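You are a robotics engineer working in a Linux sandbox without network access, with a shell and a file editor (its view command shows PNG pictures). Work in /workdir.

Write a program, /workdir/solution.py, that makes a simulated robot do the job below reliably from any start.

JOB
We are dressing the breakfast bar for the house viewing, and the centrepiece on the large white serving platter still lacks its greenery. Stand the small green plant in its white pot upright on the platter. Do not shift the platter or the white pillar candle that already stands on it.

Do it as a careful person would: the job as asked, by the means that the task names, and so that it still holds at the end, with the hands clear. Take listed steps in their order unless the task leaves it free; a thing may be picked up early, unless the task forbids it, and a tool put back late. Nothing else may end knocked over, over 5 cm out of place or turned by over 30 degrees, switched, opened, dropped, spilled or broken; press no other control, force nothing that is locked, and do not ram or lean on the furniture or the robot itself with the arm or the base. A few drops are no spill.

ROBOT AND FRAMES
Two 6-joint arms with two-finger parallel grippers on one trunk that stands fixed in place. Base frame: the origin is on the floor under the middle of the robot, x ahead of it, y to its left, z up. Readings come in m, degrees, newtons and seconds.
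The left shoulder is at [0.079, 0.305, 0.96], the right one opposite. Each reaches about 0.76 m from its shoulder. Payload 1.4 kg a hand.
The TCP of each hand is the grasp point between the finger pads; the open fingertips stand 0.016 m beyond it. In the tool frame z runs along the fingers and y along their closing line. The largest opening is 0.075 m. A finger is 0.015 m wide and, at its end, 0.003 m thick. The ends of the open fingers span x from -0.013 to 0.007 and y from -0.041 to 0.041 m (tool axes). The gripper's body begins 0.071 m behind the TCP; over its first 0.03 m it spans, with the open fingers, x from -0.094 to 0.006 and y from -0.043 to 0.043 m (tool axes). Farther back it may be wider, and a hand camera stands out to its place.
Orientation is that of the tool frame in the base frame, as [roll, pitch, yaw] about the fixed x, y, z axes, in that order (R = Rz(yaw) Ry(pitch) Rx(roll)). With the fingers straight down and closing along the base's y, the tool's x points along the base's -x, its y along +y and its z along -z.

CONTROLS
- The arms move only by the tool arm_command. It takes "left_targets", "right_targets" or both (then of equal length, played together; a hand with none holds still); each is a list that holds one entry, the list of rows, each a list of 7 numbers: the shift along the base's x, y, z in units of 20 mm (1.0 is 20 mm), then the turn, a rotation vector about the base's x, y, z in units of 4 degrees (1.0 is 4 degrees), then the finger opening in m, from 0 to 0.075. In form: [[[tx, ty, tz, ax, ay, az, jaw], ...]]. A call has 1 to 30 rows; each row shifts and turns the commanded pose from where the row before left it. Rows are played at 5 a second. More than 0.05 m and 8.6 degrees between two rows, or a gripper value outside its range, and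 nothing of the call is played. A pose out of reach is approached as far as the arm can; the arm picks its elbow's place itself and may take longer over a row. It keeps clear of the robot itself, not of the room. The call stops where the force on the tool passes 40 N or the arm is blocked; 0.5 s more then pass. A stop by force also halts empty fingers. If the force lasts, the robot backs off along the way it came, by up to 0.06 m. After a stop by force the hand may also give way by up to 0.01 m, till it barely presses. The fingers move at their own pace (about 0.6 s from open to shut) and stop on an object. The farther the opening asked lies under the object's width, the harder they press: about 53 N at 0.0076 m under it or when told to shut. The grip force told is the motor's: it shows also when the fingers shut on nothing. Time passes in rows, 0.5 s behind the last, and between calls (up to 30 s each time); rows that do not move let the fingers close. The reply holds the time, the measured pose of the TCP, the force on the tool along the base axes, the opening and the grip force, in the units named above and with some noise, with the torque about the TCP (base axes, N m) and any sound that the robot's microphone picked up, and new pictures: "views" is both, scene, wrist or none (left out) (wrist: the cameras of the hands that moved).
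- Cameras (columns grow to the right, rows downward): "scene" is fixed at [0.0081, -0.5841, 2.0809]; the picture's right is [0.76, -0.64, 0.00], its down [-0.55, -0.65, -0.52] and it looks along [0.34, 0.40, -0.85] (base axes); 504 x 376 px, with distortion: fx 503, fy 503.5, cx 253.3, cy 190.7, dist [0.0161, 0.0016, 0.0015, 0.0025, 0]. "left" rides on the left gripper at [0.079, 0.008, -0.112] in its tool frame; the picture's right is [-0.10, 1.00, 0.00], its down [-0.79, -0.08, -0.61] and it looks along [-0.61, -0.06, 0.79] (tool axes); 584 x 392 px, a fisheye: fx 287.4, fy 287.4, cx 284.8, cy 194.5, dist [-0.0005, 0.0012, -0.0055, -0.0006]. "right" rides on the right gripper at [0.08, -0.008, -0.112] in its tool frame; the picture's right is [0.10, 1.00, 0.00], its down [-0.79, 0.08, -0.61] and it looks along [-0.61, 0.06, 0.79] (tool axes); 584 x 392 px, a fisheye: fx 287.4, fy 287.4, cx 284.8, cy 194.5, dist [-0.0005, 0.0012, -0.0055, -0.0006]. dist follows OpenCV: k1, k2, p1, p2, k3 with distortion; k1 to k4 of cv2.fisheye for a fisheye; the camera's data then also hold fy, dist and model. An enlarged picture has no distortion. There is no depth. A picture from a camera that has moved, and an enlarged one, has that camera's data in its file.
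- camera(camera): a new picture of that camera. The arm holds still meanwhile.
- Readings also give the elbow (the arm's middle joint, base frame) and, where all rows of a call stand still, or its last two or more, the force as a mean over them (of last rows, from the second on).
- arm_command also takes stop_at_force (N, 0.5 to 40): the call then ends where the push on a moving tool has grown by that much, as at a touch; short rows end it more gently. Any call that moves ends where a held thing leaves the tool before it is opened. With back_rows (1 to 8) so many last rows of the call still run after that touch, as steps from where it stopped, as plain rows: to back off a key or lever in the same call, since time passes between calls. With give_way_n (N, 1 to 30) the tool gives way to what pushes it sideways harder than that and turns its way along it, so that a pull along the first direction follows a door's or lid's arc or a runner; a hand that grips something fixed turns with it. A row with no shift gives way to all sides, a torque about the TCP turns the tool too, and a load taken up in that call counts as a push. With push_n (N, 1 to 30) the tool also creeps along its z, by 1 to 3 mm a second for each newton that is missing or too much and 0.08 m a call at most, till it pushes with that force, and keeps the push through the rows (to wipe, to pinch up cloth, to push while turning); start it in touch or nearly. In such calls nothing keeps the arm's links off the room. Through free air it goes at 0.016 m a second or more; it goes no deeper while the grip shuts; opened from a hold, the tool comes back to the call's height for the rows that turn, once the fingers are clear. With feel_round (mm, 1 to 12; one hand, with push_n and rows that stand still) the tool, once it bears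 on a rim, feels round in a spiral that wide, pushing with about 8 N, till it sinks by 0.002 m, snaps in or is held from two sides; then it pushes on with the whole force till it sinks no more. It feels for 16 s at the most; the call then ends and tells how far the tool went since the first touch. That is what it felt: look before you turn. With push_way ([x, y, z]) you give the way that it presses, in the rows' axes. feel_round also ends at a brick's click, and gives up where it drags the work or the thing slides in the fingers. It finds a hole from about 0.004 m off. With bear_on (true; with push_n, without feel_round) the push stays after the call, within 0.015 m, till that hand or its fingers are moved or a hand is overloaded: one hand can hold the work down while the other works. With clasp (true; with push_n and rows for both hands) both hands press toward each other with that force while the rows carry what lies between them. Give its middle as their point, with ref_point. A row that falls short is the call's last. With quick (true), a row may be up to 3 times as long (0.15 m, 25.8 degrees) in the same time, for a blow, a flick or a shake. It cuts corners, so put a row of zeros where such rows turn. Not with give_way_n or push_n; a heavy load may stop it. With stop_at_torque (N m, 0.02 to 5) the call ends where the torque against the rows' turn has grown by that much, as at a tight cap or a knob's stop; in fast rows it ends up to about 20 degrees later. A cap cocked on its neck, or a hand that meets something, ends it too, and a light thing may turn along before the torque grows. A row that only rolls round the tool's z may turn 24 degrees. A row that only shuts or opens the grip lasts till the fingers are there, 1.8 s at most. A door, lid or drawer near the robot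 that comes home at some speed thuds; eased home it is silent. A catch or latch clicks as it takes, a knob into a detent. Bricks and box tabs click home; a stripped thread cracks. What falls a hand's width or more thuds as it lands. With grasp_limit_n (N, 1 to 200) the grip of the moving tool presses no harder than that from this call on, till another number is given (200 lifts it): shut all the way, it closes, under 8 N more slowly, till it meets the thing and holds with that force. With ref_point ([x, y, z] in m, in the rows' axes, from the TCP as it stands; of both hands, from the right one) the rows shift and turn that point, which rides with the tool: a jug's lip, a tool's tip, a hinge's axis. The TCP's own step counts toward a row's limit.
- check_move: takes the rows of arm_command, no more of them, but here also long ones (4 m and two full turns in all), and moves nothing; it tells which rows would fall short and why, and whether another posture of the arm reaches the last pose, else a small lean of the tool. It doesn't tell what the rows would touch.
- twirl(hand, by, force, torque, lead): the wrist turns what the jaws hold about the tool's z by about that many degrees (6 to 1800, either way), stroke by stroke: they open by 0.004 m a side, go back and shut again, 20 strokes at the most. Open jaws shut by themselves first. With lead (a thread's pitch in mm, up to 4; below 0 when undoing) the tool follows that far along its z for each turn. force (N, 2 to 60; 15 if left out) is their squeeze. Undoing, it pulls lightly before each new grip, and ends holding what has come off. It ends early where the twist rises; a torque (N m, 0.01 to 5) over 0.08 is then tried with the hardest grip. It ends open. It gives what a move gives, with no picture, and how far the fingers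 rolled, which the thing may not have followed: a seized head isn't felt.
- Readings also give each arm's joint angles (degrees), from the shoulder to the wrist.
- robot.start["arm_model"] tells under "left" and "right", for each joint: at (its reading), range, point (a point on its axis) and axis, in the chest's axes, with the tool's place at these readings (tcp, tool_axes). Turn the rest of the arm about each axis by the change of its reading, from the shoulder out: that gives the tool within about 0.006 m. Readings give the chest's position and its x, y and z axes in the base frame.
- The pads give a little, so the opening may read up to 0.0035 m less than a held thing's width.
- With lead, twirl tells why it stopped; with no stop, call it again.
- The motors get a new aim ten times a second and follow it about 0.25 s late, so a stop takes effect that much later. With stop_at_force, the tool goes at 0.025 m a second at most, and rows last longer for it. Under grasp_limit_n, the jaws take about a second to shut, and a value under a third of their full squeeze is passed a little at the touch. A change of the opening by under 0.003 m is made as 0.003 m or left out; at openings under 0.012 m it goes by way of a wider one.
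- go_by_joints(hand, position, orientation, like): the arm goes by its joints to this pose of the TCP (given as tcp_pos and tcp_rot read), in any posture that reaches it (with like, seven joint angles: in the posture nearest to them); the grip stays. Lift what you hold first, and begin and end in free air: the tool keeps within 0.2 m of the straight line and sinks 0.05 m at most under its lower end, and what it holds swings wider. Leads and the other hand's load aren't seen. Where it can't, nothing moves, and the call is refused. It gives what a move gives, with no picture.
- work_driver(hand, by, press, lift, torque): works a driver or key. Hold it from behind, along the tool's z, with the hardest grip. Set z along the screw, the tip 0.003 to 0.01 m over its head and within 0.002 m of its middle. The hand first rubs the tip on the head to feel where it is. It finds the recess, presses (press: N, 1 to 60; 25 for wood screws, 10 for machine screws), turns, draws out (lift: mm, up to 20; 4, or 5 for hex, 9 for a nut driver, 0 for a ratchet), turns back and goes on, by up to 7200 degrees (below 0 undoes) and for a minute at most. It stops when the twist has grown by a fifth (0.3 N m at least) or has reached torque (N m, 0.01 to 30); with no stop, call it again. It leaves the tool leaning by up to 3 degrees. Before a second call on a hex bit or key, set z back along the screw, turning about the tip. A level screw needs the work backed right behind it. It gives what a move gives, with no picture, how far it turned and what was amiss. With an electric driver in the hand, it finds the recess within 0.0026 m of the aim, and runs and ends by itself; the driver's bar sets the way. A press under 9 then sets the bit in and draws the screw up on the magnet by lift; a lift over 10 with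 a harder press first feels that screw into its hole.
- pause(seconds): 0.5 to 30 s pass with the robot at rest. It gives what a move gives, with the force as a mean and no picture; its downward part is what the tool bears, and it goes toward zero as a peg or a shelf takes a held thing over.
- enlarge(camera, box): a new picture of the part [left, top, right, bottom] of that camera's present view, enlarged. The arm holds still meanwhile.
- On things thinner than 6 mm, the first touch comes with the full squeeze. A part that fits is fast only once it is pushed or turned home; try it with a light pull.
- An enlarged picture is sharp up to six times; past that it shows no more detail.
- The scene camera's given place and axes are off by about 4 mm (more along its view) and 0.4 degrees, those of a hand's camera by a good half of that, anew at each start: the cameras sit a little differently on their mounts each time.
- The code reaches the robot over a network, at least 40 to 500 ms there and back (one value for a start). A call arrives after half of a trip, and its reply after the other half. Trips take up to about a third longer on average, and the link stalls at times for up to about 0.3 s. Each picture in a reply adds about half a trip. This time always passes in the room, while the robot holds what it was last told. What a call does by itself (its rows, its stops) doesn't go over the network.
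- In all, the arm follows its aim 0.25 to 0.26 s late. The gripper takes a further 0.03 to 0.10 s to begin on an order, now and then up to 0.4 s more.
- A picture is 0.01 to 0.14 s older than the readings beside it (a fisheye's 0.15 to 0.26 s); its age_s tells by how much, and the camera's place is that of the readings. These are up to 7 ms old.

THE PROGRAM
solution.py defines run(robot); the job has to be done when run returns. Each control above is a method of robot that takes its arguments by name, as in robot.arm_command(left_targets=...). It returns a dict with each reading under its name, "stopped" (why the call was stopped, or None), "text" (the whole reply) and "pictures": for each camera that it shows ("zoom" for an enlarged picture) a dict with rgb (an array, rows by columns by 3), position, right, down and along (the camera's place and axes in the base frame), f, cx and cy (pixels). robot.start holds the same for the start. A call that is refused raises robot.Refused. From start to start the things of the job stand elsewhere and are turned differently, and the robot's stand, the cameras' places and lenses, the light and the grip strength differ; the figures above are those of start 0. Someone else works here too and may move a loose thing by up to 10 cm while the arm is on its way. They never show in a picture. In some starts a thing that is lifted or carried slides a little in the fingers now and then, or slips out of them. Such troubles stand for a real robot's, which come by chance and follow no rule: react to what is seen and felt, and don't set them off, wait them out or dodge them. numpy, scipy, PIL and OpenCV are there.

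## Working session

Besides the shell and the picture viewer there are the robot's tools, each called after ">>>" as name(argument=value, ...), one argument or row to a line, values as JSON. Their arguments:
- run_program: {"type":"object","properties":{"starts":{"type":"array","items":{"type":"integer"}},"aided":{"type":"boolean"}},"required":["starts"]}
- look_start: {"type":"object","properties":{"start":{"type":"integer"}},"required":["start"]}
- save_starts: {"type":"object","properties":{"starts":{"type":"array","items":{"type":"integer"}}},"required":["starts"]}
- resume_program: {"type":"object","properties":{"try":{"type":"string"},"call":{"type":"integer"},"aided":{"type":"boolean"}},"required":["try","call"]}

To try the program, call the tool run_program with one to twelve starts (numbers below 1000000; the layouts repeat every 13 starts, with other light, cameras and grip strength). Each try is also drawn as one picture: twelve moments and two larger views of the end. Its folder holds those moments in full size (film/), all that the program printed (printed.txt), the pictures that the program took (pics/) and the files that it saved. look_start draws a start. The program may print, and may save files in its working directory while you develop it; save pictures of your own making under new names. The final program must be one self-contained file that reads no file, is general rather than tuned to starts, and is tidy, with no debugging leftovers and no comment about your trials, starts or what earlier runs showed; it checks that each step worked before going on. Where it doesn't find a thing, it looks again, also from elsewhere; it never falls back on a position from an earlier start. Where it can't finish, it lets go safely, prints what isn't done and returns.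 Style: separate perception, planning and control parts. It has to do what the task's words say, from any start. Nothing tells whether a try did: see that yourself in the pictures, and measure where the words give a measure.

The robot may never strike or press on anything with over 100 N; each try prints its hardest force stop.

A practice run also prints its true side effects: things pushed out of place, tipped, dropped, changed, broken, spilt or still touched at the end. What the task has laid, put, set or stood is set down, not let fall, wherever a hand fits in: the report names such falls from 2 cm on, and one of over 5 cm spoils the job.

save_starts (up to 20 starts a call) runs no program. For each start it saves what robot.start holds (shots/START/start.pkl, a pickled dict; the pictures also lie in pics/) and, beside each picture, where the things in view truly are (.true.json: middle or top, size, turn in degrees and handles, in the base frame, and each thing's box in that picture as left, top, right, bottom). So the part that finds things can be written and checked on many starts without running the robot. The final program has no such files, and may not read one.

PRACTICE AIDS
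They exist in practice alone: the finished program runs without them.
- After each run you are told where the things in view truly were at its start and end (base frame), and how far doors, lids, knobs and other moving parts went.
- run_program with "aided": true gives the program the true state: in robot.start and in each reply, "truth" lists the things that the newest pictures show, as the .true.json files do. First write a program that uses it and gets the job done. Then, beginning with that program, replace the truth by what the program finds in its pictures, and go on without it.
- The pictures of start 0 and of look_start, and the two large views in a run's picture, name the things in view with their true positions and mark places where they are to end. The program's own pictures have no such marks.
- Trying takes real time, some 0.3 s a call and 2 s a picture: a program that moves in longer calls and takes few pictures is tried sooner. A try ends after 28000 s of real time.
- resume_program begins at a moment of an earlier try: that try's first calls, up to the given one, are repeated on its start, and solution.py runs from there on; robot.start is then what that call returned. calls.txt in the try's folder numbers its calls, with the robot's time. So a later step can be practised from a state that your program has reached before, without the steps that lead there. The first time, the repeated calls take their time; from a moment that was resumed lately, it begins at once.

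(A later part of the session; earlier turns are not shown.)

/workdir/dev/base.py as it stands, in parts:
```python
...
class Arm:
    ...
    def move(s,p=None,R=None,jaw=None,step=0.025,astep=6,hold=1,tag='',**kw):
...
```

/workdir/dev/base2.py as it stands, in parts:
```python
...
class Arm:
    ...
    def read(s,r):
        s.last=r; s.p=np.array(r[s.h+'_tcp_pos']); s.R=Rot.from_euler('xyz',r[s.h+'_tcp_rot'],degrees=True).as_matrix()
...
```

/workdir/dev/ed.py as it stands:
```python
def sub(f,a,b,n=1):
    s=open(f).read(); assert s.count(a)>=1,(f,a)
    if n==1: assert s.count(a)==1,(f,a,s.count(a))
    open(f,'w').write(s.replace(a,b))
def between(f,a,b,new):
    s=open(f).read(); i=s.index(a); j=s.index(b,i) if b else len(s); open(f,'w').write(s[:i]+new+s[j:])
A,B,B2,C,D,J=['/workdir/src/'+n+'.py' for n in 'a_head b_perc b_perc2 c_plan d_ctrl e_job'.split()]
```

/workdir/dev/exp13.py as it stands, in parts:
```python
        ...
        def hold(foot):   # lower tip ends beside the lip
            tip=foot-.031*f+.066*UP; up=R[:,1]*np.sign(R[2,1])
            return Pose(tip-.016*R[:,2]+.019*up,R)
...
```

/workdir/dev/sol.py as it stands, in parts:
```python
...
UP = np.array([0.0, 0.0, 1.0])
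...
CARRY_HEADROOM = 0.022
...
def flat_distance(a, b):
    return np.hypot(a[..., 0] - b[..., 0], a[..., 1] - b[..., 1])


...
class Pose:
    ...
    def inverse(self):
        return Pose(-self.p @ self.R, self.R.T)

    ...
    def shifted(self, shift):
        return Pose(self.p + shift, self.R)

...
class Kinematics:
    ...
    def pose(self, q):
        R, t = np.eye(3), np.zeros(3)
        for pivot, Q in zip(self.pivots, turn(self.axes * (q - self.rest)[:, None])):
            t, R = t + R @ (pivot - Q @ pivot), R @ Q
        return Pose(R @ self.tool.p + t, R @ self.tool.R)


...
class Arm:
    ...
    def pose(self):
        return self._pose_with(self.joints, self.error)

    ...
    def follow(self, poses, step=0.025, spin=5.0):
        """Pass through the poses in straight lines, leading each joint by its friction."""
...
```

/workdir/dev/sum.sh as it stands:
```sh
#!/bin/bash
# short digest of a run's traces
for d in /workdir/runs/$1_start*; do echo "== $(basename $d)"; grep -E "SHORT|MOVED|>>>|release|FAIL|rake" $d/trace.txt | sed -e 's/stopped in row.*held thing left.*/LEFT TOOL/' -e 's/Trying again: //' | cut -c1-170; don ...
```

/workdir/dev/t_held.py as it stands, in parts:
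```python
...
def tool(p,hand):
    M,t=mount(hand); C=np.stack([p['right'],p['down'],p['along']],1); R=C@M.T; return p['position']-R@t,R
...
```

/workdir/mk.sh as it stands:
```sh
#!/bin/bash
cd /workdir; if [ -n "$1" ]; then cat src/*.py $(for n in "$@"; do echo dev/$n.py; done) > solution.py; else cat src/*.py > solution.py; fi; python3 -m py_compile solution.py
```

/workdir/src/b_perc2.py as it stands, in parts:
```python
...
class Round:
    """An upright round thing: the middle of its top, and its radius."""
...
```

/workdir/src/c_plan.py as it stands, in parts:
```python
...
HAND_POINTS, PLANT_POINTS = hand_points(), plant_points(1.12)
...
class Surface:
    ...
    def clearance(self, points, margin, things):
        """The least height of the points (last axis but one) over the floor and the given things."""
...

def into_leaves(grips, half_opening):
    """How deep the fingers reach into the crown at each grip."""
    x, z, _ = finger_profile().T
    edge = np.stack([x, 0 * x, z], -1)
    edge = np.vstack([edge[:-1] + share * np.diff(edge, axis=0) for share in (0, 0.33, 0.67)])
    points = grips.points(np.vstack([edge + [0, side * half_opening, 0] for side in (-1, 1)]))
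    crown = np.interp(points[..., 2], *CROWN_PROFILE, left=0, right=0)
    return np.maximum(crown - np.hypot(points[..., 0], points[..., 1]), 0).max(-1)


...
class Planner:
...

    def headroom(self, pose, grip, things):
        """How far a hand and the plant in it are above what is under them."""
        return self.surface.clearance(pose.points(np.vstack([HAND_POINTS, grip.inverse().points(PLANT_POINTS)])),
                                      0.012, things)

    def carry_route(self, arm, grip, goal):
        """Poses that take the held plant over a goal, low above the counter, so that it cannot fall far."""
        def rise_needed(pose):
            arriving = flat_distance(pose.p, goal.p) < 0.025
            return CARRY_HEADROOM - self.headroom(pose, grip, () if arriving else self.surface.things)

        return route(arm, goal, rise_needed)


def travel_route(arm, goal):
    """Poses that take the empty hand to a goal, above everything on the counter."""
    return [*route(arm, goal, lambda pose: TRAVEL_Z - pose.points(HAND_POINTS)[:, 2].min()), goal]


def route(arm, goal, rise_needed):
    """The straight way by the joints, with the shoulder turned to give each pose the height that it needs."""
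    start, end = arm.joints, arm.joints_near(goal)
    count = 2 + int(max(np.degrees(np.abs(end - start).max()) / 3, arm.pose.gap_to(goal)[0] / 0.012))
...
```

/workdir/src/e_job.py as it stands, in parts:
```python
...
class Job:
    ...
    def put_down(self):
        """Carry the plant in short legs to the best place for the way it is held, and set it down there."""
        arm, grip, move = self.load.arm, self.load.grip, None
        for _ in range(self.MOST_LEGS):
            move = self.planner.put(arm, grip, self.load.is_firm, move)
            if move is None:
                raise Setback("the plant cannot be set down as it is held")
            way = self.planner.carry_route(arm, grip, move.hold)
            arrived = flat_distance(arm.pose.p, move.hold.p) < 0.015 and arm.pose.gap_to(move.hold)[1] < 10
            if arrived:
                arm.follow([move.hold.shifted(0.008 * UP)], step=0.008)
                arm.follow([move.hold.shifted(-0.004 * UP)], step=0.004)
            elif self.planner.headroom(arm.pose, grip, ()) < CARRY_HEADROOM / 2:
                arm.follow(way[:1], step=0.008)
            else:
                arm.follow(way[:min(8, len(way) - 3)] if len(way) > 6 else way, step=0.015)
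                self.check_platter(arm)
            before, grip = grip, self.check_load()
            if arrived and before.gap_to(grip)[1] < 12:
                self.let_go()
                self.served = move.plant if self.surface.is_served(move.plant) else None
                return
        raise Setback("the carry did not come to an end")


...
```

>>> resume_program(
  try="041_start212",
  call=55,
  aided=true,
)

```text
start 212: the program ran to its end; ended at 375 s after 129 calls; force stops 0; side effects: none; picture: runs/044_start212/film.png
truly, at the start (base frame, m): small pot plant middle [0.488, 0.301, 0.955], turned -138.0 degrees; serving platter middle [0.57, -0.07, 0.912], turned -90.0 degrees; pillar candle middle [0.57, -0.118, 0.964], turned -90.0 degrees; coaster middle [0.66, 0.41, 0.903], turned -90.0 degrees; bar cupboard left door middle [0.388, 0.744, 0.492], turned to 0.0 degrees (shut 0.0, open 92.0)
truly, at the end (base frame, m): small pot plant middle [0.537, -0.01, 0.96], turned 143.0 degrees; serving platter middle [0.57, -0.07, 0.912], turned -90.0 degrees; pillar candle middle [0.572, -0.119, 0.964], turned -91.0 degrees
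truly, parts that move: bar cupboard left door turns from 0 (shut) to 92 (open) degrees: 0 at the start, 0 to 0 on the way, 0 at the end
Trying again: the right hand did not get where it was sent.
Done: the plant stands on the platter.
```

```bash
cd /workdir; cat runs/043_start196/trace.txt | cut -c1-150 | grep -vE "learn|update|platter"; echo; cat runs/044_start212/trace.txt | cut -c1-165 | grep -vE "learn|update|sight_platter|set_jaw|sight_crown"
```

```text
  4 227s sight_candle 0.69 [  0. -56.]
  6 227s sight_plant 0.52 0.98 n32 (548 -44) tilt 73/-101 | true 553 -13 z7 yaw 134 tilt 7
  7 227s find_trinkets [(652, 276), (480, -180)]
  7 227s pick r lean 40 h 40 s 4 hd 42 roll -23 slack 20 cost 11.1 (548 -44) tilt 73/-101
  7 227s pick r lean 40 h 40 s 4 hd 42 roll -23 slack 20 cost 11.1 (548 -44) tilt 73/-101
 13 247s sight_plant 0.10 0.25 n5 (543 -68) tilt 74/-95 | true 553 -13 z7 yaw 134 tilt 7
 13 247s >>> Trying again: the plant is not where it was seen.
 18 264s sight_plant 0.47 0.75 n32 (552 -18) tilt 1/-173 | true 553 -13 z7 yaw 134 tilt 7
 23 276s sight_crown [-2.3  2.4 -1.1] w0.94 h0.54 | true 553 -13 z7 yaw 134 tilt 7
 25 276s sight_plant 0.57 0.71 n1 (560 -17) tilt 5/-38 | true 553 -13 z7 yaw 134 tilt 7
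 29 289s sight_crown [-17.3   2.    2.1] w0.93 h0.58 | true 553 -13 z7 yaw 134 tilt 7

  4 109s sight_candle 0.76 [  0. -50.]
  6 109s sight_plant 0.59 0.94 n32 (503 -65) tilt 63/-102 | true 501 -64 z-12 yaw -165 tilt 62
  7 109s find_trinkets [(664, 288)]
  7 109s pick r lean 37 h 42 s 4 hd 20 roll -22 slack 27 cost 13.2 (503 -65) tilt 63/-102
  7 109s pick r lean 37 h 42 s 4 hd 20 roll -22 slack 27 cost 13.2 (503 -65) tilt 63/-102
 12 130s sight_plant 0.45 0.60 n5 (502 -61) tilt 62/-99 | true 501 -64 z-12 yaw -165 tilt 62
 12 130s pick r lean 40 h 40 s 4 hd 28 roll -22 slack 25 cost 12.1 (502 -61) tilt 62/-99
 17 141s settle miss [-0.5  0.1  1.9] 0.1 F [-1. -1.  3.]
 19 143s MOVED candle [1. 0. 0.]
 19 143s __init__ firm True
 19 143s put [lean 39 h 38 s 2] room -6 estz -5 r lean 45 h 45 s -2 hd -32 roll 0 slack 10 cost 5.2 (532 -31) tilt 0/0
 21 147s put [lean 39 h 38 s 2] room 92 estz 97 r lean 45 h 45 s -2 hd -32 roll 0 slack 10 cost 5.1 (532 -31) tilt 0/0
 23 150s MOVED candle [ 0. -1.  0.]
 24 150s put [lean 39 h 38 s 3] room 86 estz 88 r lean 45 h 46 s -1 hd -32 roll 0 slack 10 cost 4.7 (532 -31) tilt 0/0
 27 154s put [lean 40 h 38 s 3] room 53 estz 72 r lean 46 h 46 s -1 hd -32 roll 0 slack 10 cost 4.4 (532 -31) tilt 0/0
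 29 156s MOVED candle [0. 1. 0.]
 30 156s put [lean 40 h 38 s 2] room 40 estz 66 r lean 46 h 45 s -2 hd -32 roll 0 slack 9 cost 4.4 (532 -31) tilt 0/0
 31 159s FAIL aim [536.5 -31.1 960.9] q [  44.5   49.8   55.6   60.6  131.7 -108.3] got [544.1 -43.2 988.5] q [  43.5   47.9   55.1   60.5  134.8 -108.9] F [-2.3, -4
 31 159s >>> Trying again: the right hand did not get where it was sent.
 31 159s release  | true 541 -50 z61 yaw -108 tilt 15 lag 27.6 F [-2. -4.  2.]
 40 185s MOVED candle [ 1. -1.  0.]
 41 185s sight_plant 0.61 0.85 n32 (563 -27) tilt 77/-14 | true 564 -30 z-15 yaw -108 tilt 76
 41 185s pick l lean -150 h 40 s -0 hd -24 roll -8 slack 29 cost 30.7 (563 -27) tilt 77/-14
 41 185s pick l lean -150 h 40 s -0 hd -24 roll -8 slack 29 cost 30.7 (563 -27) tilt 77/-14
 47 203s sight_plant 0.53 0.83 n5 (566 -25) tilt 79/-13 | true 564 -30 z-15 yaw -108 tilt 76
 47 203s pick l lean -150 h 40 s -0 hd -32 roll -11 slack 28 cost 30.4 (566 -25) tilt 79/-13
 51 208s sight_plant 0.36 0.81 n5 (564 -23) tilt 74/-13 | true 564 -30 z-15 yaw -108 tilt 76
 51 208s pick l lean -150 h 40 s 0 hd -18 roll -4 slack 32 cost 30.1 (564 -23) tilt 74/-13
 54 217s settle miss [0.5 0.8 0.6] 0.2 F [-5.  3.  0.]
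 56 219s __init__ firm True
 56 219s put [lean -150 h 43 s -1] room -8 estz -14 l lean -150 h 43 s -1 hd -73 roll 15 slack 30 cost 26.5 (468 217) tilt 68/-90
 58 224s put [lean -150 h 43 s -1] room 63 estz 60 l lean -150 h 43 s -1 hd -73 roll 15 slack 30 cost 26.5 (468 217) tilt 68/-90
 61 228s put [lean -150 h 44 s -5] room 10 estz 21 l lean -150 h 44 s -5 hd -73 roll 15 slack 30 cost 26.3 (468 217) tilt 68/-90
 63 231s put [lean -150 h 44 s -5] room 9 estz 21 l lean -150 h 44 s -5 hd -73 roll 15 slack 30 cost 26.3 (468 217) tilt 68/-90
 65 234s put [lean -150 h 44 s -5] room 13 estz 25 l lean -150 h 44 s -5 hd -73 roll 15 slack 30 cost 26.3 (468 217) tilt 68/-90
 67 238s put [lean -150 h 44 s -5] room 25 estz 38 l lean -150 h 44 s -5 hd -73 roll 15 slack 30 cost 26.0 (468 217) tilt 68/-90
 69 242s put [lean -150 h 44 s -5] room 23 estz 16 l lean -150 h 44 s -5 hd -73 roll 15 slack 30 cost 25.8 (468 217) tilt 68/-90
 71 246s put [lean -150 h 44 s -5] room 24 estz 15 l lean -150 h 44 s -5 hd -73 roll 15 slack 30 cost 25.6 (468 217) tilt 68/-90
 73 249s put [lean -150 h 44 s -5] room 21 estz 9 l lean -150 h 44 s -5 hd -73 roll 15 slack 30 cost 25.4 (468 217) tilt 68/-90
 76 254s release  | true 457 210 z-20 yaw -178 tilt 74 lag 2.4 F [ 0. -0.  2.]
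 84 277s sight_plant 0.87 0.99 n32 (463 208) tilt 74/-87 | true 456 210 z-21 yaw -178 tilt 74
 84 277s pick l lean 37 h 42 s 4 hd 56 roll -17 slack 9 cost 12.3 (463 208) tilt 74/-87
 84 277s pick l lean 37 h 42 s 4 hd 56 roll -17 slack 9 cost 12.3 (463 208) tilt 74/-87
 88 292s sight_plant 0.82 0.92 n5 (462 200) tilt 73/-88 | true 456 210 z-21 yaw -178 tilt 74
 88 292s pick l lean 37 h 42 s 4 hd 55 roll -17 slack 7 cost 11.1 (462 200) tilt 73/-88
 93 301s settle miss [ 0.4 -0.5  1.3] 0.2 F [-3.  1. -2.]
 95 304s __init__ firm True
 95 304s put [lean 35 h 42 s 9] room -13 estz -22 l lean 41 h 51 s 4 hd -89 roll -4 slack 5 cost 5.3 (555 -18) tilt 0/0
 97 306s put [lean 35 h 42 s 9] room 15 estz 5 l lean 41 h 51 s 4 hd -89 roll -4 slack 5 cost 5.3 (555 -18) tilt 0/0
 99 309s put [lean 35 h 42 s 9] room 19 estz 11 l lean 41 h 51 s 4 hd -89 roll -4 slack 5 cost 5.1 (555 -18) tilt 0/0
102 312s put [lean 35 h 42 s 9] room 18 estz 40 l lean 41 h 51 s 4 hd -89 roll -4 slack 4 cost 5.0 (555 -18) tilt 0/0
105 315s put [lean 36 h 42 s 8] room 16 estz 33 l lean 42 h 51 s 3 hd -89 roll -4 slack 5 cost 5.1 (555 -18) tilt 0/0
108 318s put [lean 36 h 42 s 7] room 24 estz 35 l lean 42 h 51 s 2 hd -89 roll -4 slack 5 cost 5.1 (555 -18) tilt 0/0
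111 322s release  | true 550 -30 z7 yaw 158 tilt 6 lag -11.5 F [ 3. -1. -0.]
125 361s sight_plant 0.51 0.67 n1 (546 -12) tilt 1/141 | true 543 -15 z5 yaw 143 tilt 0
129 374s >>> Done: the plant stands on the platter.
```

```bash
cd /workdir/dev; cat > /tmp/e5.py <<'EOF'
from ed import *
s=open(C).read()
a=s.index('    def headroom(self'); b=s.index('def travel_route')
s=s[:a]+'''    def headroom(self, pose, grip, things):
        """How far a hand and the plant in it are above what is under them."""
        return self.surface.clearance(loaded_points(pose, grip), 0.012, things)

    def carry_route(self, arm, grip, goal):
        """Poses that take the held plant over a goal, low above the counter, so that it cannot fall far.

        It is lifted over a thing only where the way would take it nearer to that than it already is.
        """
        points, things = loaded_points(arm.pose, grip), []
        for thing in self.surface.things:
            beside = flat_distance(points[points[:, 2] < thing.top[2]], thing.top).min(initial=np.inf)
            things.append(Round(thing.top, min(thing.radius, beside - 0.012)))

        def rise_needed(pose):
            arriving = flat_distance(pose.p, goal.p) < 0.025
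            return CARRY_HEADROOM - self.headroom(pose, grip, () if arriving else things)

        return route(arm, goal, rise_needed)


'''+s[b:]
open(C,'w').write(s)
sub(C,'''def into_leaves(''','''def loaded_points(tool, grip):
    """Points on a hand and on the plant that it holds."""
    return tool.points(np.vstack([HAND_POINTS, grip.inverse().points(PLANT_POINTS)]))


def into_leaves(''')
sub(J,'''                arm.follow([move.hold.shifted(0.008 * UP)], step=0.008)
''','''                over = np.array([max(arm.pose.p[2] - move.hold.p[2] - 0.01, 0.008), 0.008])
                arm.follow([move.hold.shifted(height * UP) for height in over], step=0.008)
''')
EOF
PYTHONPATH=. python3 /tmp/e5.py; cd ..; ./mk.sh trace; grep -h " put " runs/04[01]*/trace.txt | sed 's/.*room //' | awk '{print int($1/10)*10}' | sort -n | uniq -c | tr '\n' ';'
```

```text
     10 -10;     36 0;     90 10;     83 20;      4 30;
```

>>> resume_program(
  try="041_start212",
  call=55,
  aided=true,
)

```text
start 212: the program ran to its end; ended at 197 s after 51 calls; force stops 0; side effects: none; picture: runs/045_start212/film.png
truly, at the start (base frame, m): small pot plant middle [0.488, 0.301, 0.955], turned -138.0 degrees; serving platter middle [0.57, -0.07, 0.912], turned -90.0 degrees; pillar candle middle [0.57, -0.118, 0.964], turned -90.0 degrees; coaster middle [0.66, 0.41, 0.903], turned -90.0 degrees; bar cupboard left door middle [0.388, 0.744, 0.492], turned to 0.0 degrees (shut 0.0, open 92.0)
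truly, at the end (base frame, m): small pot plant middle [0.54, -0.033, 0.96], turned -104.0 degrees; serving platter middle [0.57, -0.07, 0.912], turned -90.0 degrees; pillar candle middle [0.573, -0.119, 0.964], turned -92.0 degrees
truly, parts that move: bar cupboard left door turns from 0 (shut) to 92 (open) degrees: 0 at the start, 0 to 0 on the way, 0 at the end
Done: the plant stands on the platter.
```

```bash
cd /workdir; cat runs/045_start212/trace.txt | cut -c1-165 | grep -vE "learn|update|sight_platter|set_jaw" | tail -n +6
```

```text
 12 131s sight_plant 0.47 0.62 n5 (504 -61) tilt 62/-100 | true 501 -64 z-12 yaw -165 tilt 62
 12 131s pick r lean 40 h 40 s 4 hd 28 roll -22 slack 25 cost 12.0 (504 -61) tilt 62/-100
 14 138s sight_crown [-2.3  3.   4.8] w0.85 h0.74 | true 501 -64 z-12 yaw -165 tilt 62
 17 142s settle miss [0.9 0.3 1.4] 0.3 F [-4. -3. -0.]
 19 144s MOVED candle [ 2. -1.  0.]
 19 144s sight_crown [-4.8  1.6  2.1] w0.82 h0.74 | true 504 -63 z-13 yaw -166 tilt 63
 19 144s __init__ firm True
 19 144s put [lean 39 h 39 s 5] room -5 estz -4 r lean 45 h 47 s 1 hd -32 roll 0 slack 10 cost 4.3 (537 -27) tilt 0/0
 21 148s sight_crown [-6.3  2.1  3.3] w0.83 h0.74 | true 496 -65 z64 yaw -170 tilt 70
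 21 148s put [lean 39 h 39 s 5] room 73 estz 74 r lean 45 h 47 s 1 hd -32 roll 0 slack 10 cost 4.4 (537 -27) tilt 0/0
 24 151s sight_crown [-6.7  1.9  1.5] w0.84 h0.74 | true 520 -69 z84 yaw -131 tilt 48
 24 151s put [lean 39 h 39 s 5] room 92 estz 94 r lean 45 h 47 s 0 hd -32 roll 0 slack 10 cost 4.1 (537 -27) tilt 0/0
 27 154s sight_crown [-7.5  1.8  0.5] w0.85 h0.75 | true 544 -51 z67 yaw -112 tilt 23
 27 154s put [lean 40 h 39 s 5] room 57 estz 74 r lean 46 h 47 s 1 hd -32 roll 0 slack 10 cost 3.9 (537 -27) tilt 0/0
 30 157s sight_crown [-7.1  1.6  0.2] w0.85 h0.76 | true 547 -47 z61 yaw -109 tilt 15
 30 157s put [lean 40 h 39 s 4] room 42 estz 67 r lean 46 h 47 s 0 hd -32 roll 0 slack 9 cost 3.9 (537 -27) tilt 0/0
 32 160s MOVED candle [1. 0. 0.]
 33 160s sight_crown [-7.2  1.4  0.6] w0.85 h0.76 | true 544 -28 z30 yaw -105 tilt 9
 33 160s put [lean 40 h 39 s 4] room 19 estz 36 r lean 46 h 47 s 0 hd -32 roll 0 slack 9 cost 3.8 (537 -27) tilt 0/0
 36 164s sight_crown [-7.2  1.2  0.7] w0.85 h0.76 | true 544 -30 z6 yaw -105 tilt 6
 36 164s release  | true 544 -30 z6 yaw -105 tilt 6 lag 10.6 F [2. 3. 3.]
 45 183s sight_crown [ 2.  -5.4 -1.5] w0.91 h0.61 | true 542 -25 z5 yaw -104 tilt 0
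 47 183s sight_plant 0.55 0.73 n1 (539 -24) tilt 0/-79 | true 542 -25 z5 yaw -104 tilt 0
 51 196s sight_crown [ 1.1 -1.5  2.1] w0.90 h0.54 | true 542 -25 z5 yaw -104 tilt 0
 51 196s >>> Done: the plant stands on the platter.
```

>>> run_program(
  starts=[208,209,210,213,214,215,216,217,218,219,220,222],
  aided=true,
)

```text
start 208: the program ran to its end; ended at 183 s after 94 calls; force stops 0; side effects: none; picture: runs/046_start208/film.png
truly, at the start (base frame, m): small pot plant middle [0.641, 0.074, 0.955], turned 164.0 degrees; serving platter middle [0.57, -0.17, 0.912], turned -90.0 degrees; pillar candle middle [0.57, -0.218, 0.964], turned -90.0 degrees; coaster middle [0.66, 0.31, 0.903], turned -90.0 degrees; tealight middle [0.66, 0.19, 0.908], turned -90.0 degrees; teaspoon middle [0.715, 0.46, 0.907], turned -82.0 degrees; bar cupboard right door middle [0.388, 0.194, 0.492], turned to 0.0 degrees (shut 0.0, open 92.0)
truly, at the end (base frame, m): small pot plant middle [0.532, -0.114, 0.96], turned 143.0 degrees; serving platter middle [0.57, -0.17, 0.912], turned -90.0 degrees; pillar candle middle [0.57, -0.218, 0.964], turned -90.0 degrees
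truly, parts that move: bar cupboard right door turns from 0 (shut) to 92 (open) degrees: 0 at the start, 0 to 0 on the way, 0 at the end
Trying again: the plant is not where it was seen.
Done: the plant stands on the platter.

start 209: the program ran to its end; ended at 97 s after 56 calls; force stops 0; side effects: none; picture: runs/046_start209/film.png
truly, at the start (base frame, m): small pot plant middle [0.669, 0.183, 0.955], turned -171.0 degrees; serving platter middle [0.57, -0.07, 0.912], turned -90.0 degrees; pillar candle middle [0.57, -0.118, 0.964], turned -90.0 degrees; coaster middle [0.66, 0.41, 0.903], turned -90.0 degrees; tealight middle [0.66, 0.29, 0.908], turned -90.0 degrees; bar cupboard right door middle [0.388, 0.294, 0.492], turned to 0.0 degrees (shut 0.0, open 92.0)
truly, at the end (base frame, m): small pot plant middle [0.555, -0.031, 0.96], turned 168.0 degrees; serving platter middle [0.57, -0.07, 0.912], turned -90.0 degrees; pillar candle middle [0.57, -0.118, 0.964], turned -90.0 degrees
truly, parts that move: bar cupboard right door turns from 0 (shut) to 92 (open) degrees: 0 at the start, 0 to 0 on the way, 0 at the end
Done: the plant stands on the platter.

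start 210: the program ran to its end; ended at 123 s after 61 calls; force stops 0; side effects: none; picture: runs/046_start210/film.png
truly, at the start (base frame, m): small pot plant middle [0.42, 0.138, 0.955], turned -64.0 degrees; serving platter middle [0.52, -0.12, 0.912], turned -90.0 degrees; pillar candle middle [0.52, -0.168, 0.964], turned -90.0 degrees; tealight middle [0.61, 0.24, 0.908], turned -90.0 degrees; coaster middle [0.61, 0.36, 0.903], turned -90.0 degrees; teaspoon middle [0.665, 0.51, 0.907], turned -82.0 degrees
truly, at the end (base frame, m): small pot plant middle [0.498, -0.086, 0.96], turned -90.0 degrees; serving platter middle [0.52, -0.12, 0.912], turned -90.0 degrees; pillar candle middle [0.52, -0.168, 0.964], turned -90.0 degrees; coaster middle [0.61, 0.36, 0.903], turned -90.0 degrees; tealight middle [0.61, 0.24, 0.908], turned -90.0 degrees
Trying again: the plant is not where it was seen.
Done: the plant stands on the platter.

start 213: the program ran to its end; ended at 86 s after 52 calls; force stops 0; side effects: none; picture: runs/046_start213/film.png
truly, at the start (base frame, m): small pot plant middle [0.479, 0.115, 0.955], turned 0.0 degrees; serving platter middle [0.57, -0.17, 0.912], turned -90.0 degrees; pillar candle middle [0.57, -0.218, 0.964], turned -90.0 degrees; coaster middle [0.66, 0.31, 0.903], turned -90.0 degrees; tealight middle [0.66, 0.19, 0.908], turned -90.0 degrees; teaspoon middle [0.715, 0.46, 0.907], turned -82.0 degrees; bar cupboard right door middle [0.388, 0.194, 0.492], turned to 0.0 degrees (shut 0.0, open 92.0)
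truly, at the end (base frame, m): small pot plant middle [0.558, -0.125, 0.96], turned -23.0 degrees; serving platter middle [0.57, -0.17, 0.912], turned -90.0 degrees; pillar candle middle [0.57, -0.218, 0.964], turned -90.0 degrees
truly, parts that move: bar cupboard right door turns from 0 (shut) to 92 (open) degrees: 0 at the start, 0 to 0 on the way, 0 at the end
Done: the plant stands on the platter.

start 214: the program ran to its end; ended at 82 s after 50 calls; force stops 0; side effects: none; picture: runs/046_start214/film.png
truly, at the start (base frame, m): small pot plant middle [0.548, 0.048, 0.955], turned 170.0 degrees; serving platter middle [0.52, -0.22, 0.912], turned -90.0 degrees; pillar candle middle [0.52, -0.268, 0.964], turned -90.0 degrees; coaster middle [0.61, 0.26, 0.903], turned -90.0 degrees; tealight middle [0.61, 0.14, 0.908], turned -90.0 degrees; teaspoon middle [0.665, 0.41, 0.907], turned -82.0 degrees
truly, at the end (base frame, m): small pot plant middle [0.493, -0.175, 0.96], turned 137.0 degrees; serving platter middle [0.52, -0.22, 0.912], turned -90.0 degrees; pillar candle middle [0.52, -0.268, 0.964], turned -90.0 degrees; coaster middle [0.61, 0.26, 0.903], turned -90.0 degrees; teaspoon middle [0.665, 0.41, 0.907], turned -82.0 degrees; tealight middle [0.61, 0.14, 0.908], turned -90.0 degrees
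Done: the plant stands on the platter.

start 215: the program ran to its end; ended at 155 s after 90 calls; force stops 0; side effects: none; picture: runs/046_start215/film.png
truly, at the start (base frame, m): small pot plant middle [0.547, 0.161, 0.955], turned 84.0 degrees; serving platter middle [0.57, -0.17, 0.912], turned -90.0 degrees; pillar candle middle [0.57, -0.218, 0.964], turned -90.0 degrees; tealight middle [0.66, 0.19, 0.908], turned -90.0 degrees; coaster middle [0.66, 0.31, 0.903], turned -90.0 degrees; bar cupboard right door middle [0.388, 0.194, 0.492], turned to 0.0 degrees (shut 0.0, open 92.0)
truly, at the end (base frame, m): small pot plant middle [0.545, -0.107, 0.96], turned 115.0 degrees; serving platter middle [0.57, -0.17, 0.912], turned -90.0 degrees; pillar candle middle [0.57, -0.218, 0.964], turned -90.0 degrees; coaster middle [0.66, 0.31, 0.903], turned -90.0 degrees; tealight middle [0.66, 0.19, 0.908], turned -90.0 degrees
truly, parts that move: bar cupboard right door turns from 0 (shut) to 92 (open) degrees: 0 at the start, 0 to 0 on the way, 0 at the end
Trying again: the plant is not where it was seen.
Done: the plant stands on the platter.

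start 216: the program ran to its end; ended at 144 s after 73 calls; force stops 0; side effects: none; picture: runs/046_start216/film.png
truly, at the start (base frame, m): small pot plant middle [0.481, 0.025, 0.955], turned -147.0 degrees; serving platter middle [0.57, -0.22, 0.912], turned -90.0 degrees; pillar candle middle [0.57, -0.268, 0.964], turned -90.0 degrees; coaster middle [0.66, 0.26, 0.903], turned -90.0 degrees; teaspoon middle [0.715, 0.41, 0.907], turned -82.0 degrees; tealight middle [0.66, 0.14, 0.908], turned -90.0 degrees
truly, at the end (base frame, m): small pot plant middle [0.546, -0.176, 0.96], turned -161.0 degrees; serving platter middle [0.57, -0.22, 0.912], turned -90.0 degrees; pillar candle middle [0.57, -0.268, 0.964], turned -90.0 degrees
Done: the plant stands on the platter.

start 217: the program ran to its end; ended at 106 s after 57 calls; force stops 0; side effects: none; picture: runs/046_start217/film.png
truly, at the start (base frame, m): small pot plant middle [0.472, 0.019, 0.955], turned -92.0 degrees; serving platter middle [0.57, -0.27, 0.912], turned -90.0 degrees; pillar candle middle [0.57, -0.318, 0.964], turned -90.0 degrees; coaster middle [0.66, 0.21, 0.903], turned -90.0 degrees; teaspoon middle [0.715, 0.36, 0.907], turned -82.0 degrees; bar cupboard left door middle [0.388, 0.544, 0.492], turned to 0.0 degrees (shut 0.0, open 92.0)
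truly, at the end (base frame, m): small pot plant middle [0.555, -0.231, 0.96], turned -115.0 degrees; serving platter middle [0.57, -0.27, 0.912], turned -90.0 degrees; pillar candle middle [0.57, -0.318, 0.964], turned -90.0 degrees
truly, parts that move: bar cupboard left door turns from 0 (shut) to 92 (open) degrees: 0 at the start, 0 to 0 on the way, 0 at the end
Trying again: the plant is not where it was seen.
Done: the plant stands on the platter.

start 218: the program ran to its end; ended at 250 s after 123 calls; force stops 0; side effects: none; picture: runs/046_start218/film.png
truly, at the start (base frame, m): small pot plant middle [0.433, 0.135, 0.955], turned 95.0 degrees; serving platter middle [0.57, -0.12, 0.912], turned -90.0 degrees; pillar candle middle [0.57, -0.168, 0.964], turned -90.0 degrees; coaster middle [0.66, 0.36, 0.903], turned -90.0 degrees; tealight middle [0.66, 0.24, 0.908], turned -90.0 degrees; bar cupboard right door middle [0.388, 0.244, 0.492], turned to 0.0 degrees (shut 0.0, open 92.0); teaspoon middle [0.715, 0.51, 0.907], turned -82.0 degrees
truly, at the end (base frame, m): small pot plant middle [0.547, -0.07, 0.96], turned 27.0 degrees; serving platter middle [0.57, -0.12, 0.912], turned -90.0 degrees; pillar candle middle [0.57, -0.168, 0.964], turned -90.0 degrees
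truly, parts that move: bar cupboard right door turns from 0 (shut) to 92 (open) degrees: 0 at the start, 0 to 0 on the way, 0 at the end
Trying again: the plant has moved.
Trying again: the fingers missed the pot.
Done: the plant stands on the platter.

start 219: the program ran to its end; ended at 165 s after 93 calls; force stops 0; side effects: none; picture: runs/046_start219/film.png
truly, at the start (base frame, m): small pot plant middle [0.515, 0.202, 0.955], turned -106.0 degrees; serving platter middle [0.57, -0.17, 0.912], turned -90.0 degrees; pillar candle middle [0.57, -0.218, 0.964], turned -90.0 degrees; coaster middle [0.66, 0.31, 0.903], turned -90.0 degrees; tealight middle [0.66, 0.19, 0.908], turned -90.0 degrees; teaspoon middle [0.715, 0.46, 0.907], turned -82.0 degrees; bar cupboard right door middle [0.388, 0.194, 0.492], turned to 0.0 degrees (shut 0.0, open 92.0)
truly, at the end (base frame, m): small pot plant middle [0.553, -0.13, 0.96], turned -96.0 degrees; serving platter middle [0.57, -0.17, 0.912], turned -90.0 degrees; pillar candle middle [0.57, -0.218, 0.964], turned -90.0 degrees
truly, parts that move: bar cupboard right door turns from 0 (shut) to 92 (open) degrees: 0 at the start, 0 to 0 on the way, 0 at the end
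Trying again: the plant is not where it was seen.
Done: the plant stands on the platter.

start 220: the program ran to its end; ended at 90 s after 54 calls; force stops 0; side effects: none; picture: runs/046_start220/film.png
truly, at the start (base frame, m): small pot plant middle [0.542, 0.068, 0.955], turned -18.0 degrees; serving platter middle [0.57, -0.27, 0.912], turned -90.0 degrees; pillar candle middle [0.57, -0.318, 0.964], turned -90.0 degrees; coaster middle [0.66, 0.21, 0.903], turned -90.0 degrees; teaspoon middle [0.715, 0.36, 0.907], turned -82.0 degrees; bar cupboard left door middle [0.388, 0.544, 0.492], turned to 0.0 degrees (shut 0.0, open 92.0)
truly, at the end (base frame, m): small pot plant middle [0.566, -0.229, 0.96], turned -51.0 degrees; serving platter middle [0.57, -0.27, 0.912], turned -90.0 degrees; pillar candle middle [0.57, -0.318, 0.964], turned -90.0 degrees
truly, parts that move: bar cupboard left door turns from 0 (shut) to 92 (open) degrees: 0 at the start, 0 to 0 on the way, 0 at the end
Done: the plant stands on the platter.

start 222: the program ran to its end; ended at 136 s after 66 calls; force stops 0; side effects: none; picture: runs/046_start222/film.png
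truly, at the start (base frame, m): small pot plant middle [0.669, 0.183, 0.955], turned -171.0 degrees; serving platter middle [0.57, -0.07, 0.912], turned -90.0 degrees; pillar candle middle [0.57, -0.118, 0.964], turned -90.0 degrees; coaster middle [0.66, 0.41, 0.903], turned -90.0 degrees; tealight middle [0.66, 0.29, 0.908], turned -90.0 degrees; bar cupboard right door middle [0.388, 0.294, 0.492], turned to 0.0 degrees (shut 0.0, open 92.0)
truly, at the end (base frame, m): small pot plant middle [0.552, -0.026, 0.96], turned 163.0 degrees; serving platter middle [0.57, -0.07, 0.912], turned -90.0 degrees; pillar candle middle [0.57, -0.118, 0.964], turned -90.0 degrees
truly, parts that move: bar cupboard right door turns from 0 (shut) to 92 (open) degrees: 0 at the start, 0 to 0 on the way, 0 at the end
Trying again: the plant is not where it was seen.
Done: the plant stands on the platter.
```

```bash
cd /workdir; dev/sum.sh 046; for d in runs/046*; do grep sight_plant $d/trace.txt | tail -1 | cut -c1-100; done; grep -vE "learn|update|sight_platter|set_jaw| put " runs/046_start218/trace.txt | cut -c1-150 | sed -n 3,40p
```

```text
== 046_start208
 14  29s >>> the plant is not where it was seen.
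 41  83s release  | true 506 44 z2 yaw 159 tilt 7 lag -0.2 F [-0.  1.  0.]
 79 153s release  | true 555 -130 z9 yaw 153 tilt 7 lag -1.0 F [2. 4. 2.]
 94 182s >>> Done: the plant stands on the platter.
== 046_start209
 39  53s release  | true 566 -31 z6 yaw 168 tilt 3 lag 4.0 F [-2.  1. -0.]
 56  96s >>> Done: the plant stands on the platter.
== 046_start210
 15  32s >>> the plant is not where it was seen.
 46  93s release  | true 500 -80 z5 yaw -89 tilt 2 lag -0.4 F [1. 1. 1.]
 61 123s >>> Done: the plant stands on the platter.
== 046_start213
 37  58s release  | true 557 -129 z6 yaw -23 tilt 6 lag -1.8 F [0. 2. 1.]
 52  86s >>> Done: the plant stands on the platter.
== 046_start214
 35  55s release  | true 505 -183 z7 yaw 144 tilt 5 lag 0.9 F [-0.  1.  2.]
 50  82s >>> Done: the plant stands on the platter.
== 046_start215
 11  20s >>> the plant is not where it was seen.
 37  66s release  | true 435 96 z6 yaw 152 tilt 6 lag -0.6 F [1. 0. 0.]
 75 127s release  | true 556 -120 z7 yaw 117 tilt 2 lag -0.0 F [-0.  1.  1.]
 90 155s >>> Done: the plant stands on the platter.
== 046_start216
 25  51s release  | true 464 -16 z-20 yaw -159 tilt 74 lag 3.4 F [0. 0. 1.]
 58 116s release  | true 559 -179 z6 yaw -163 tilt 5 lag 0.6 F [2. 4. 2.]
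 73 144s >>> Done: the plant stands on the platter.
== 046_start217
 14  29s >>> the plant is not where it was seen.
 42  80s release  | true 560 -229 z6 yaw -112 tilt 4 lag 2.9 F [-4. -0. -0.]
 57 106s >>> Done: the plant stands on the platter.
== 046_start218
 17  36s >>> the plant has moved.
 17  36s release  | true 487 187 z-15 yaw 25 tilt 77 lag 8.1 F [-0.  1.  1.]
 36  87s >>> the fingers missed the pot.
 36  87s release  | true 487 187 z-15 yaw 25 tilt 77 lag 5.5 F [-1.  0.  1.]
 70 152s release  | true 434 132 z3 yaw 74 tilt 7 lag 3.3 F [1. 0. 1.]
108 220s release  | true 543 -82 z6 yaw 31 tilt 3 lag -1.3 F [2. 2. 1.]
123 249s >>> Done: the plant stands on the platter.
== 046_start219
 11  23s >>> the plant is not where it was seen.
 39  73s release  | true 439 79 z1 yaw -60 tilt 5 lag 4.7 F [ 2. -1.  1.]
 78 138s release  | true 556 -126 z7 yaw -90 tilt 2 lag -4.1 F [-2. -3. -1.]
 93 165s >>> Done: the plant stands on the platter.
== 046_start220
 39  61s release  | true 564 -223 z8 yaw -47 tilt 6 lag -1.0 F [-0. -0.  0.]
 54  89s >>> Done: the plant stands on the platter.
== 046_start222
 14  27s >>> the plant is not where it was seen.
 49  88s release  | true 561 -28 z5 yaw 163 tilt 0 lag -0.9 F [10. -2.  3.]
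 66 135s >>> Done: the plant stands on the platter.
 90 171s sight_plant 0.49 0.67 n1 (542 -112) tilt 1/156 | true 538 -119 z5 yaw 143 tilt 0
 52  85s sight_plant 0.50 0.75 n1 (552 -23) tilt 2/-138 | true 563 -33 z5 yaw 168 tilt 0
 57 111s sight_plant 0.55 0.75 n1 (495 -83) tilt 1/30 | true 498 -78 z5 yaw -90 tilt 0
 48  76s sight_plant 0.50 0.75 n1 (548 -117) tilt 1/3 | true 551 -122 z5 yaw -23 tilt 0
 46  72s sight_plant 0.46 0.81 n1 (504 -183) tilt 1/11 | true 499 -180 z5 yaw 137 tilt 0
 86 145s sight_plant 0.51 0.68 n1 (557 -90) tilt 0/-141 | true 548 -114 z5 yaw 115 tilt 0
 69 134s sight_plant 0.45 0.73 n1 (548 -166) tilt 1/14 | true 554 -173 z5 yaw -161 tilt 0
 53  97s sight_plant 0.50 0.68 n1 (558 -213) tilt 1/101 | true 558 -224 z5 yaw -115 tilt 0
119 239s sight_plant 0.44 0.69 n1 (534 -72) tilt 0/81 | true 540 -74 z5 yaw 27 tilt 0
 89 155s sight_plant 0.49 0.78 n1 (556 -123) tilt 1/-129 | true 554 -122 z5 yaw -96 tilt 0
 50  80s sight_plant 0.34 0.65 n1 (578 -214) tilt 1/144 | true 561 -223 z5 yaw -51 tilt 0
 62 122s sight_plant 0.48 0.76 n1 (549 -20) tilt 1/-145 | true 560 -28 z5 yaw 163 tilt 0
  7   6s find_trinkets [(656, 244), (816, -252), (800, -304)]
  7   6s pick r lean 43 h 40 s 4 hd -12 roll -0 slack 10 cost 7.4 (423 127) tilt 0/-110
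  7   6s pick r lean 43 h 40 s 4 hd -12 roll -0 slack 10 cost 7.4 (423 127) tilt 0/-110
 12  28s sight_plant 0.55 0.72 n1 (423 127) tilt 0/-83 | true 434 127 z0 yaw 95 tilt 0
 12  28s pick r lean 43 h 40 s 4 hd -12 roll -0 slack 9 cost 6.3 (423 127) tilt 0/-83
 15  31s sight_plant 0.49 0.66 n1 (424 126) tilt 0/-86 | true 434 127 z0 yaw 95 tilt 0
 15  31s pick r lean 43 h 40 s 4 hd -12 roll -0 slack 9 cost 6.3 (424 126) tilt 0/-86
 17  36s sight_crown [ 8.4 47.2  0. ] w0.57 h0.44 | true 487 187 z-15 yaw 25 tilt 77
 17  36s >>> Trying again: the plant has moved.
 17  36s release  | true 487 187 z-15 yaw 25 tilt 77 lag 8.1 F [-0.  1.  1.]
 25  58s sight_plant 0.92 1.00 n32 (475 185) tilt 75/177 | true 487 187 z-15 yaw 25 tilt 77
 25  58s pick l lean 40 h 38 s 4 hd -3 roll 0 slack 43 cost 11.4 (475 185) tilt 75/177
 25  58s pick l lean 40 h 38 s 4 hd -3 roll 0 slack 43 cost 11.4 (475 185) tilt 75/177
 29  71s sight_plant 0.74 0.87 n5 (477 194) tilt 74/178 | true 487 187 z-15 yaw 25 tilt 77
 29  71s pick l lean 40 h 38 s 4 hd -2 roll 0 slack 41 cost 11.5 (477 194) tilt 74/178
 32  76s sight_plant 0.73 0.88 n5 (477 201) tilt 74/179 | true 487 187 z-15 yaw 25 tilt 77
 32  76s pick l lean 40 h 38 s 4 hd -1 roll 0 slack 41 cost 11.2 (477 201) tilt 74/179
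 34  83s sight_crown [ 4.3 -0.7 14.8] w0.80 h0.73 | true 487 187 z-15 yaw 25 tilt 77
 35  85s settle miss [-0.6  1.6 -0.3] 0.5 F [1. 0. 1.]
 36  87s >>> Trying again: the fingers missed the pot.
 36  87s release  | true 487 187 z-15 yaw 25 tilt 77 lag 5.5 F [-1.  0.  1.]
 44 106s sight_plant 0.93 1.00 n32 (473 187) tilt 75/178 | true 486 189 z-15 yaw 26 tilt 77
 44 106s pick l lean 40 h 38 s 4 hd -28 roll -15 slack 50 cost 12.0 (473 187) tilt 75/178
 44 106s pick l lean 40 h 38 s 4 hd -28 roll -15 slack 50 cost 12.0 (473 187) tilt 75/178
 48 118s sight_plant 0.75 0.89 n5 (473 189) tilt 75/179 | true 486 189 z-15 yaw 26 tilt 77
 48 118s pick l lean 40 h 38 s 4 hd -27 roll -15 slack 50 cost 12.0 (473 189) tilt 75/179
 51 122s sight_plant 0.62 0.90 n5 (473 183) tilt 74/177 | true 486 189 z-15 yaw 26 tilt 77
 51 122s pick l lean 40 h 38 s 4 hd -31 roll -15 slack 46 cost 11.9 (473 183) tilt 74/177
 53 129s sight_crown [ 4.1  3.  13.5] w0.76 h0.74 | true 486 189 z-15 yaw 26 tilt 77
 55 132s settle miss [-0.6  0.1  0.6] 0.4 F [ 2. -1.  2.]
 57 134s sight_crown [ 3.1  1.6 10.2] w0.75 h0.78 | true 483 189 z-15 yaw 23 tilt 76
 57 134s __init__ firm True
 59 137s sight_crown [ 2.6  2.6 14. ] w0.76 h0.79 | true 482 189 z20 yaw 35 tilt 81
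 61 140s sight_crown [ 5.1  6.9 11.8] w0.76 h0.79 | true 454 166 z12 yaw 51 tilt 62
 63 143s sight_crown [ 5.3 11.2  7.6] w0.76 h0.79 | true 436 150 z18 yaw 60 tilt 40
 65 146s sight_crown [ 4.1 13.9  3.7] w0.77 h0.80 | true 429 136 z21 yaw 69 tilt 17
 67 148s sight_crown [ 2.7 14.4  1.9] w0.77 h0.80 | true 433 133 z19 yaw 74 tilt 8
 70 152s sight_crown [ 2.6 14.9  1.6] w0.77 h0.80 | true 434 132 z3 yaw 74 tilt 7
```

```bash
cd /workdir; ./mk.sh; cp solution.py dev/sol.py; cd dev; sed -n 1,30p t15.py; nproc
```

```text
from lib import *
for n in (0,1,9):
  arms,S,pl=world(n); P=Planner(arms,S); a=arms[0]
  for hd in (-30,-22,0):
    print('layout',n,'heading',hd)
    for r in (.54,.6,.64,.67,.7,.73):
        mid=a.kinematics.root+r*level(float(hd)); row=[]
        for le in [[(0,0)]]+[[(74,hd+h)] for h in range(0,360,45)]:
            k=P.rake(Plant.resting(mid,le,S.floor))
            row.append('%s%2.0f/%3.0f'%(k.arm.hand[0],np.degrees(np.arcsin(-k.hook.R[2,2])),k.cost+np.degrees(np.arcsin(-k.hook.R[2,2]))) if k else '  --   ')
        print('%.2f'%r,mid[:2].round(2),' '.join(row))
2
```

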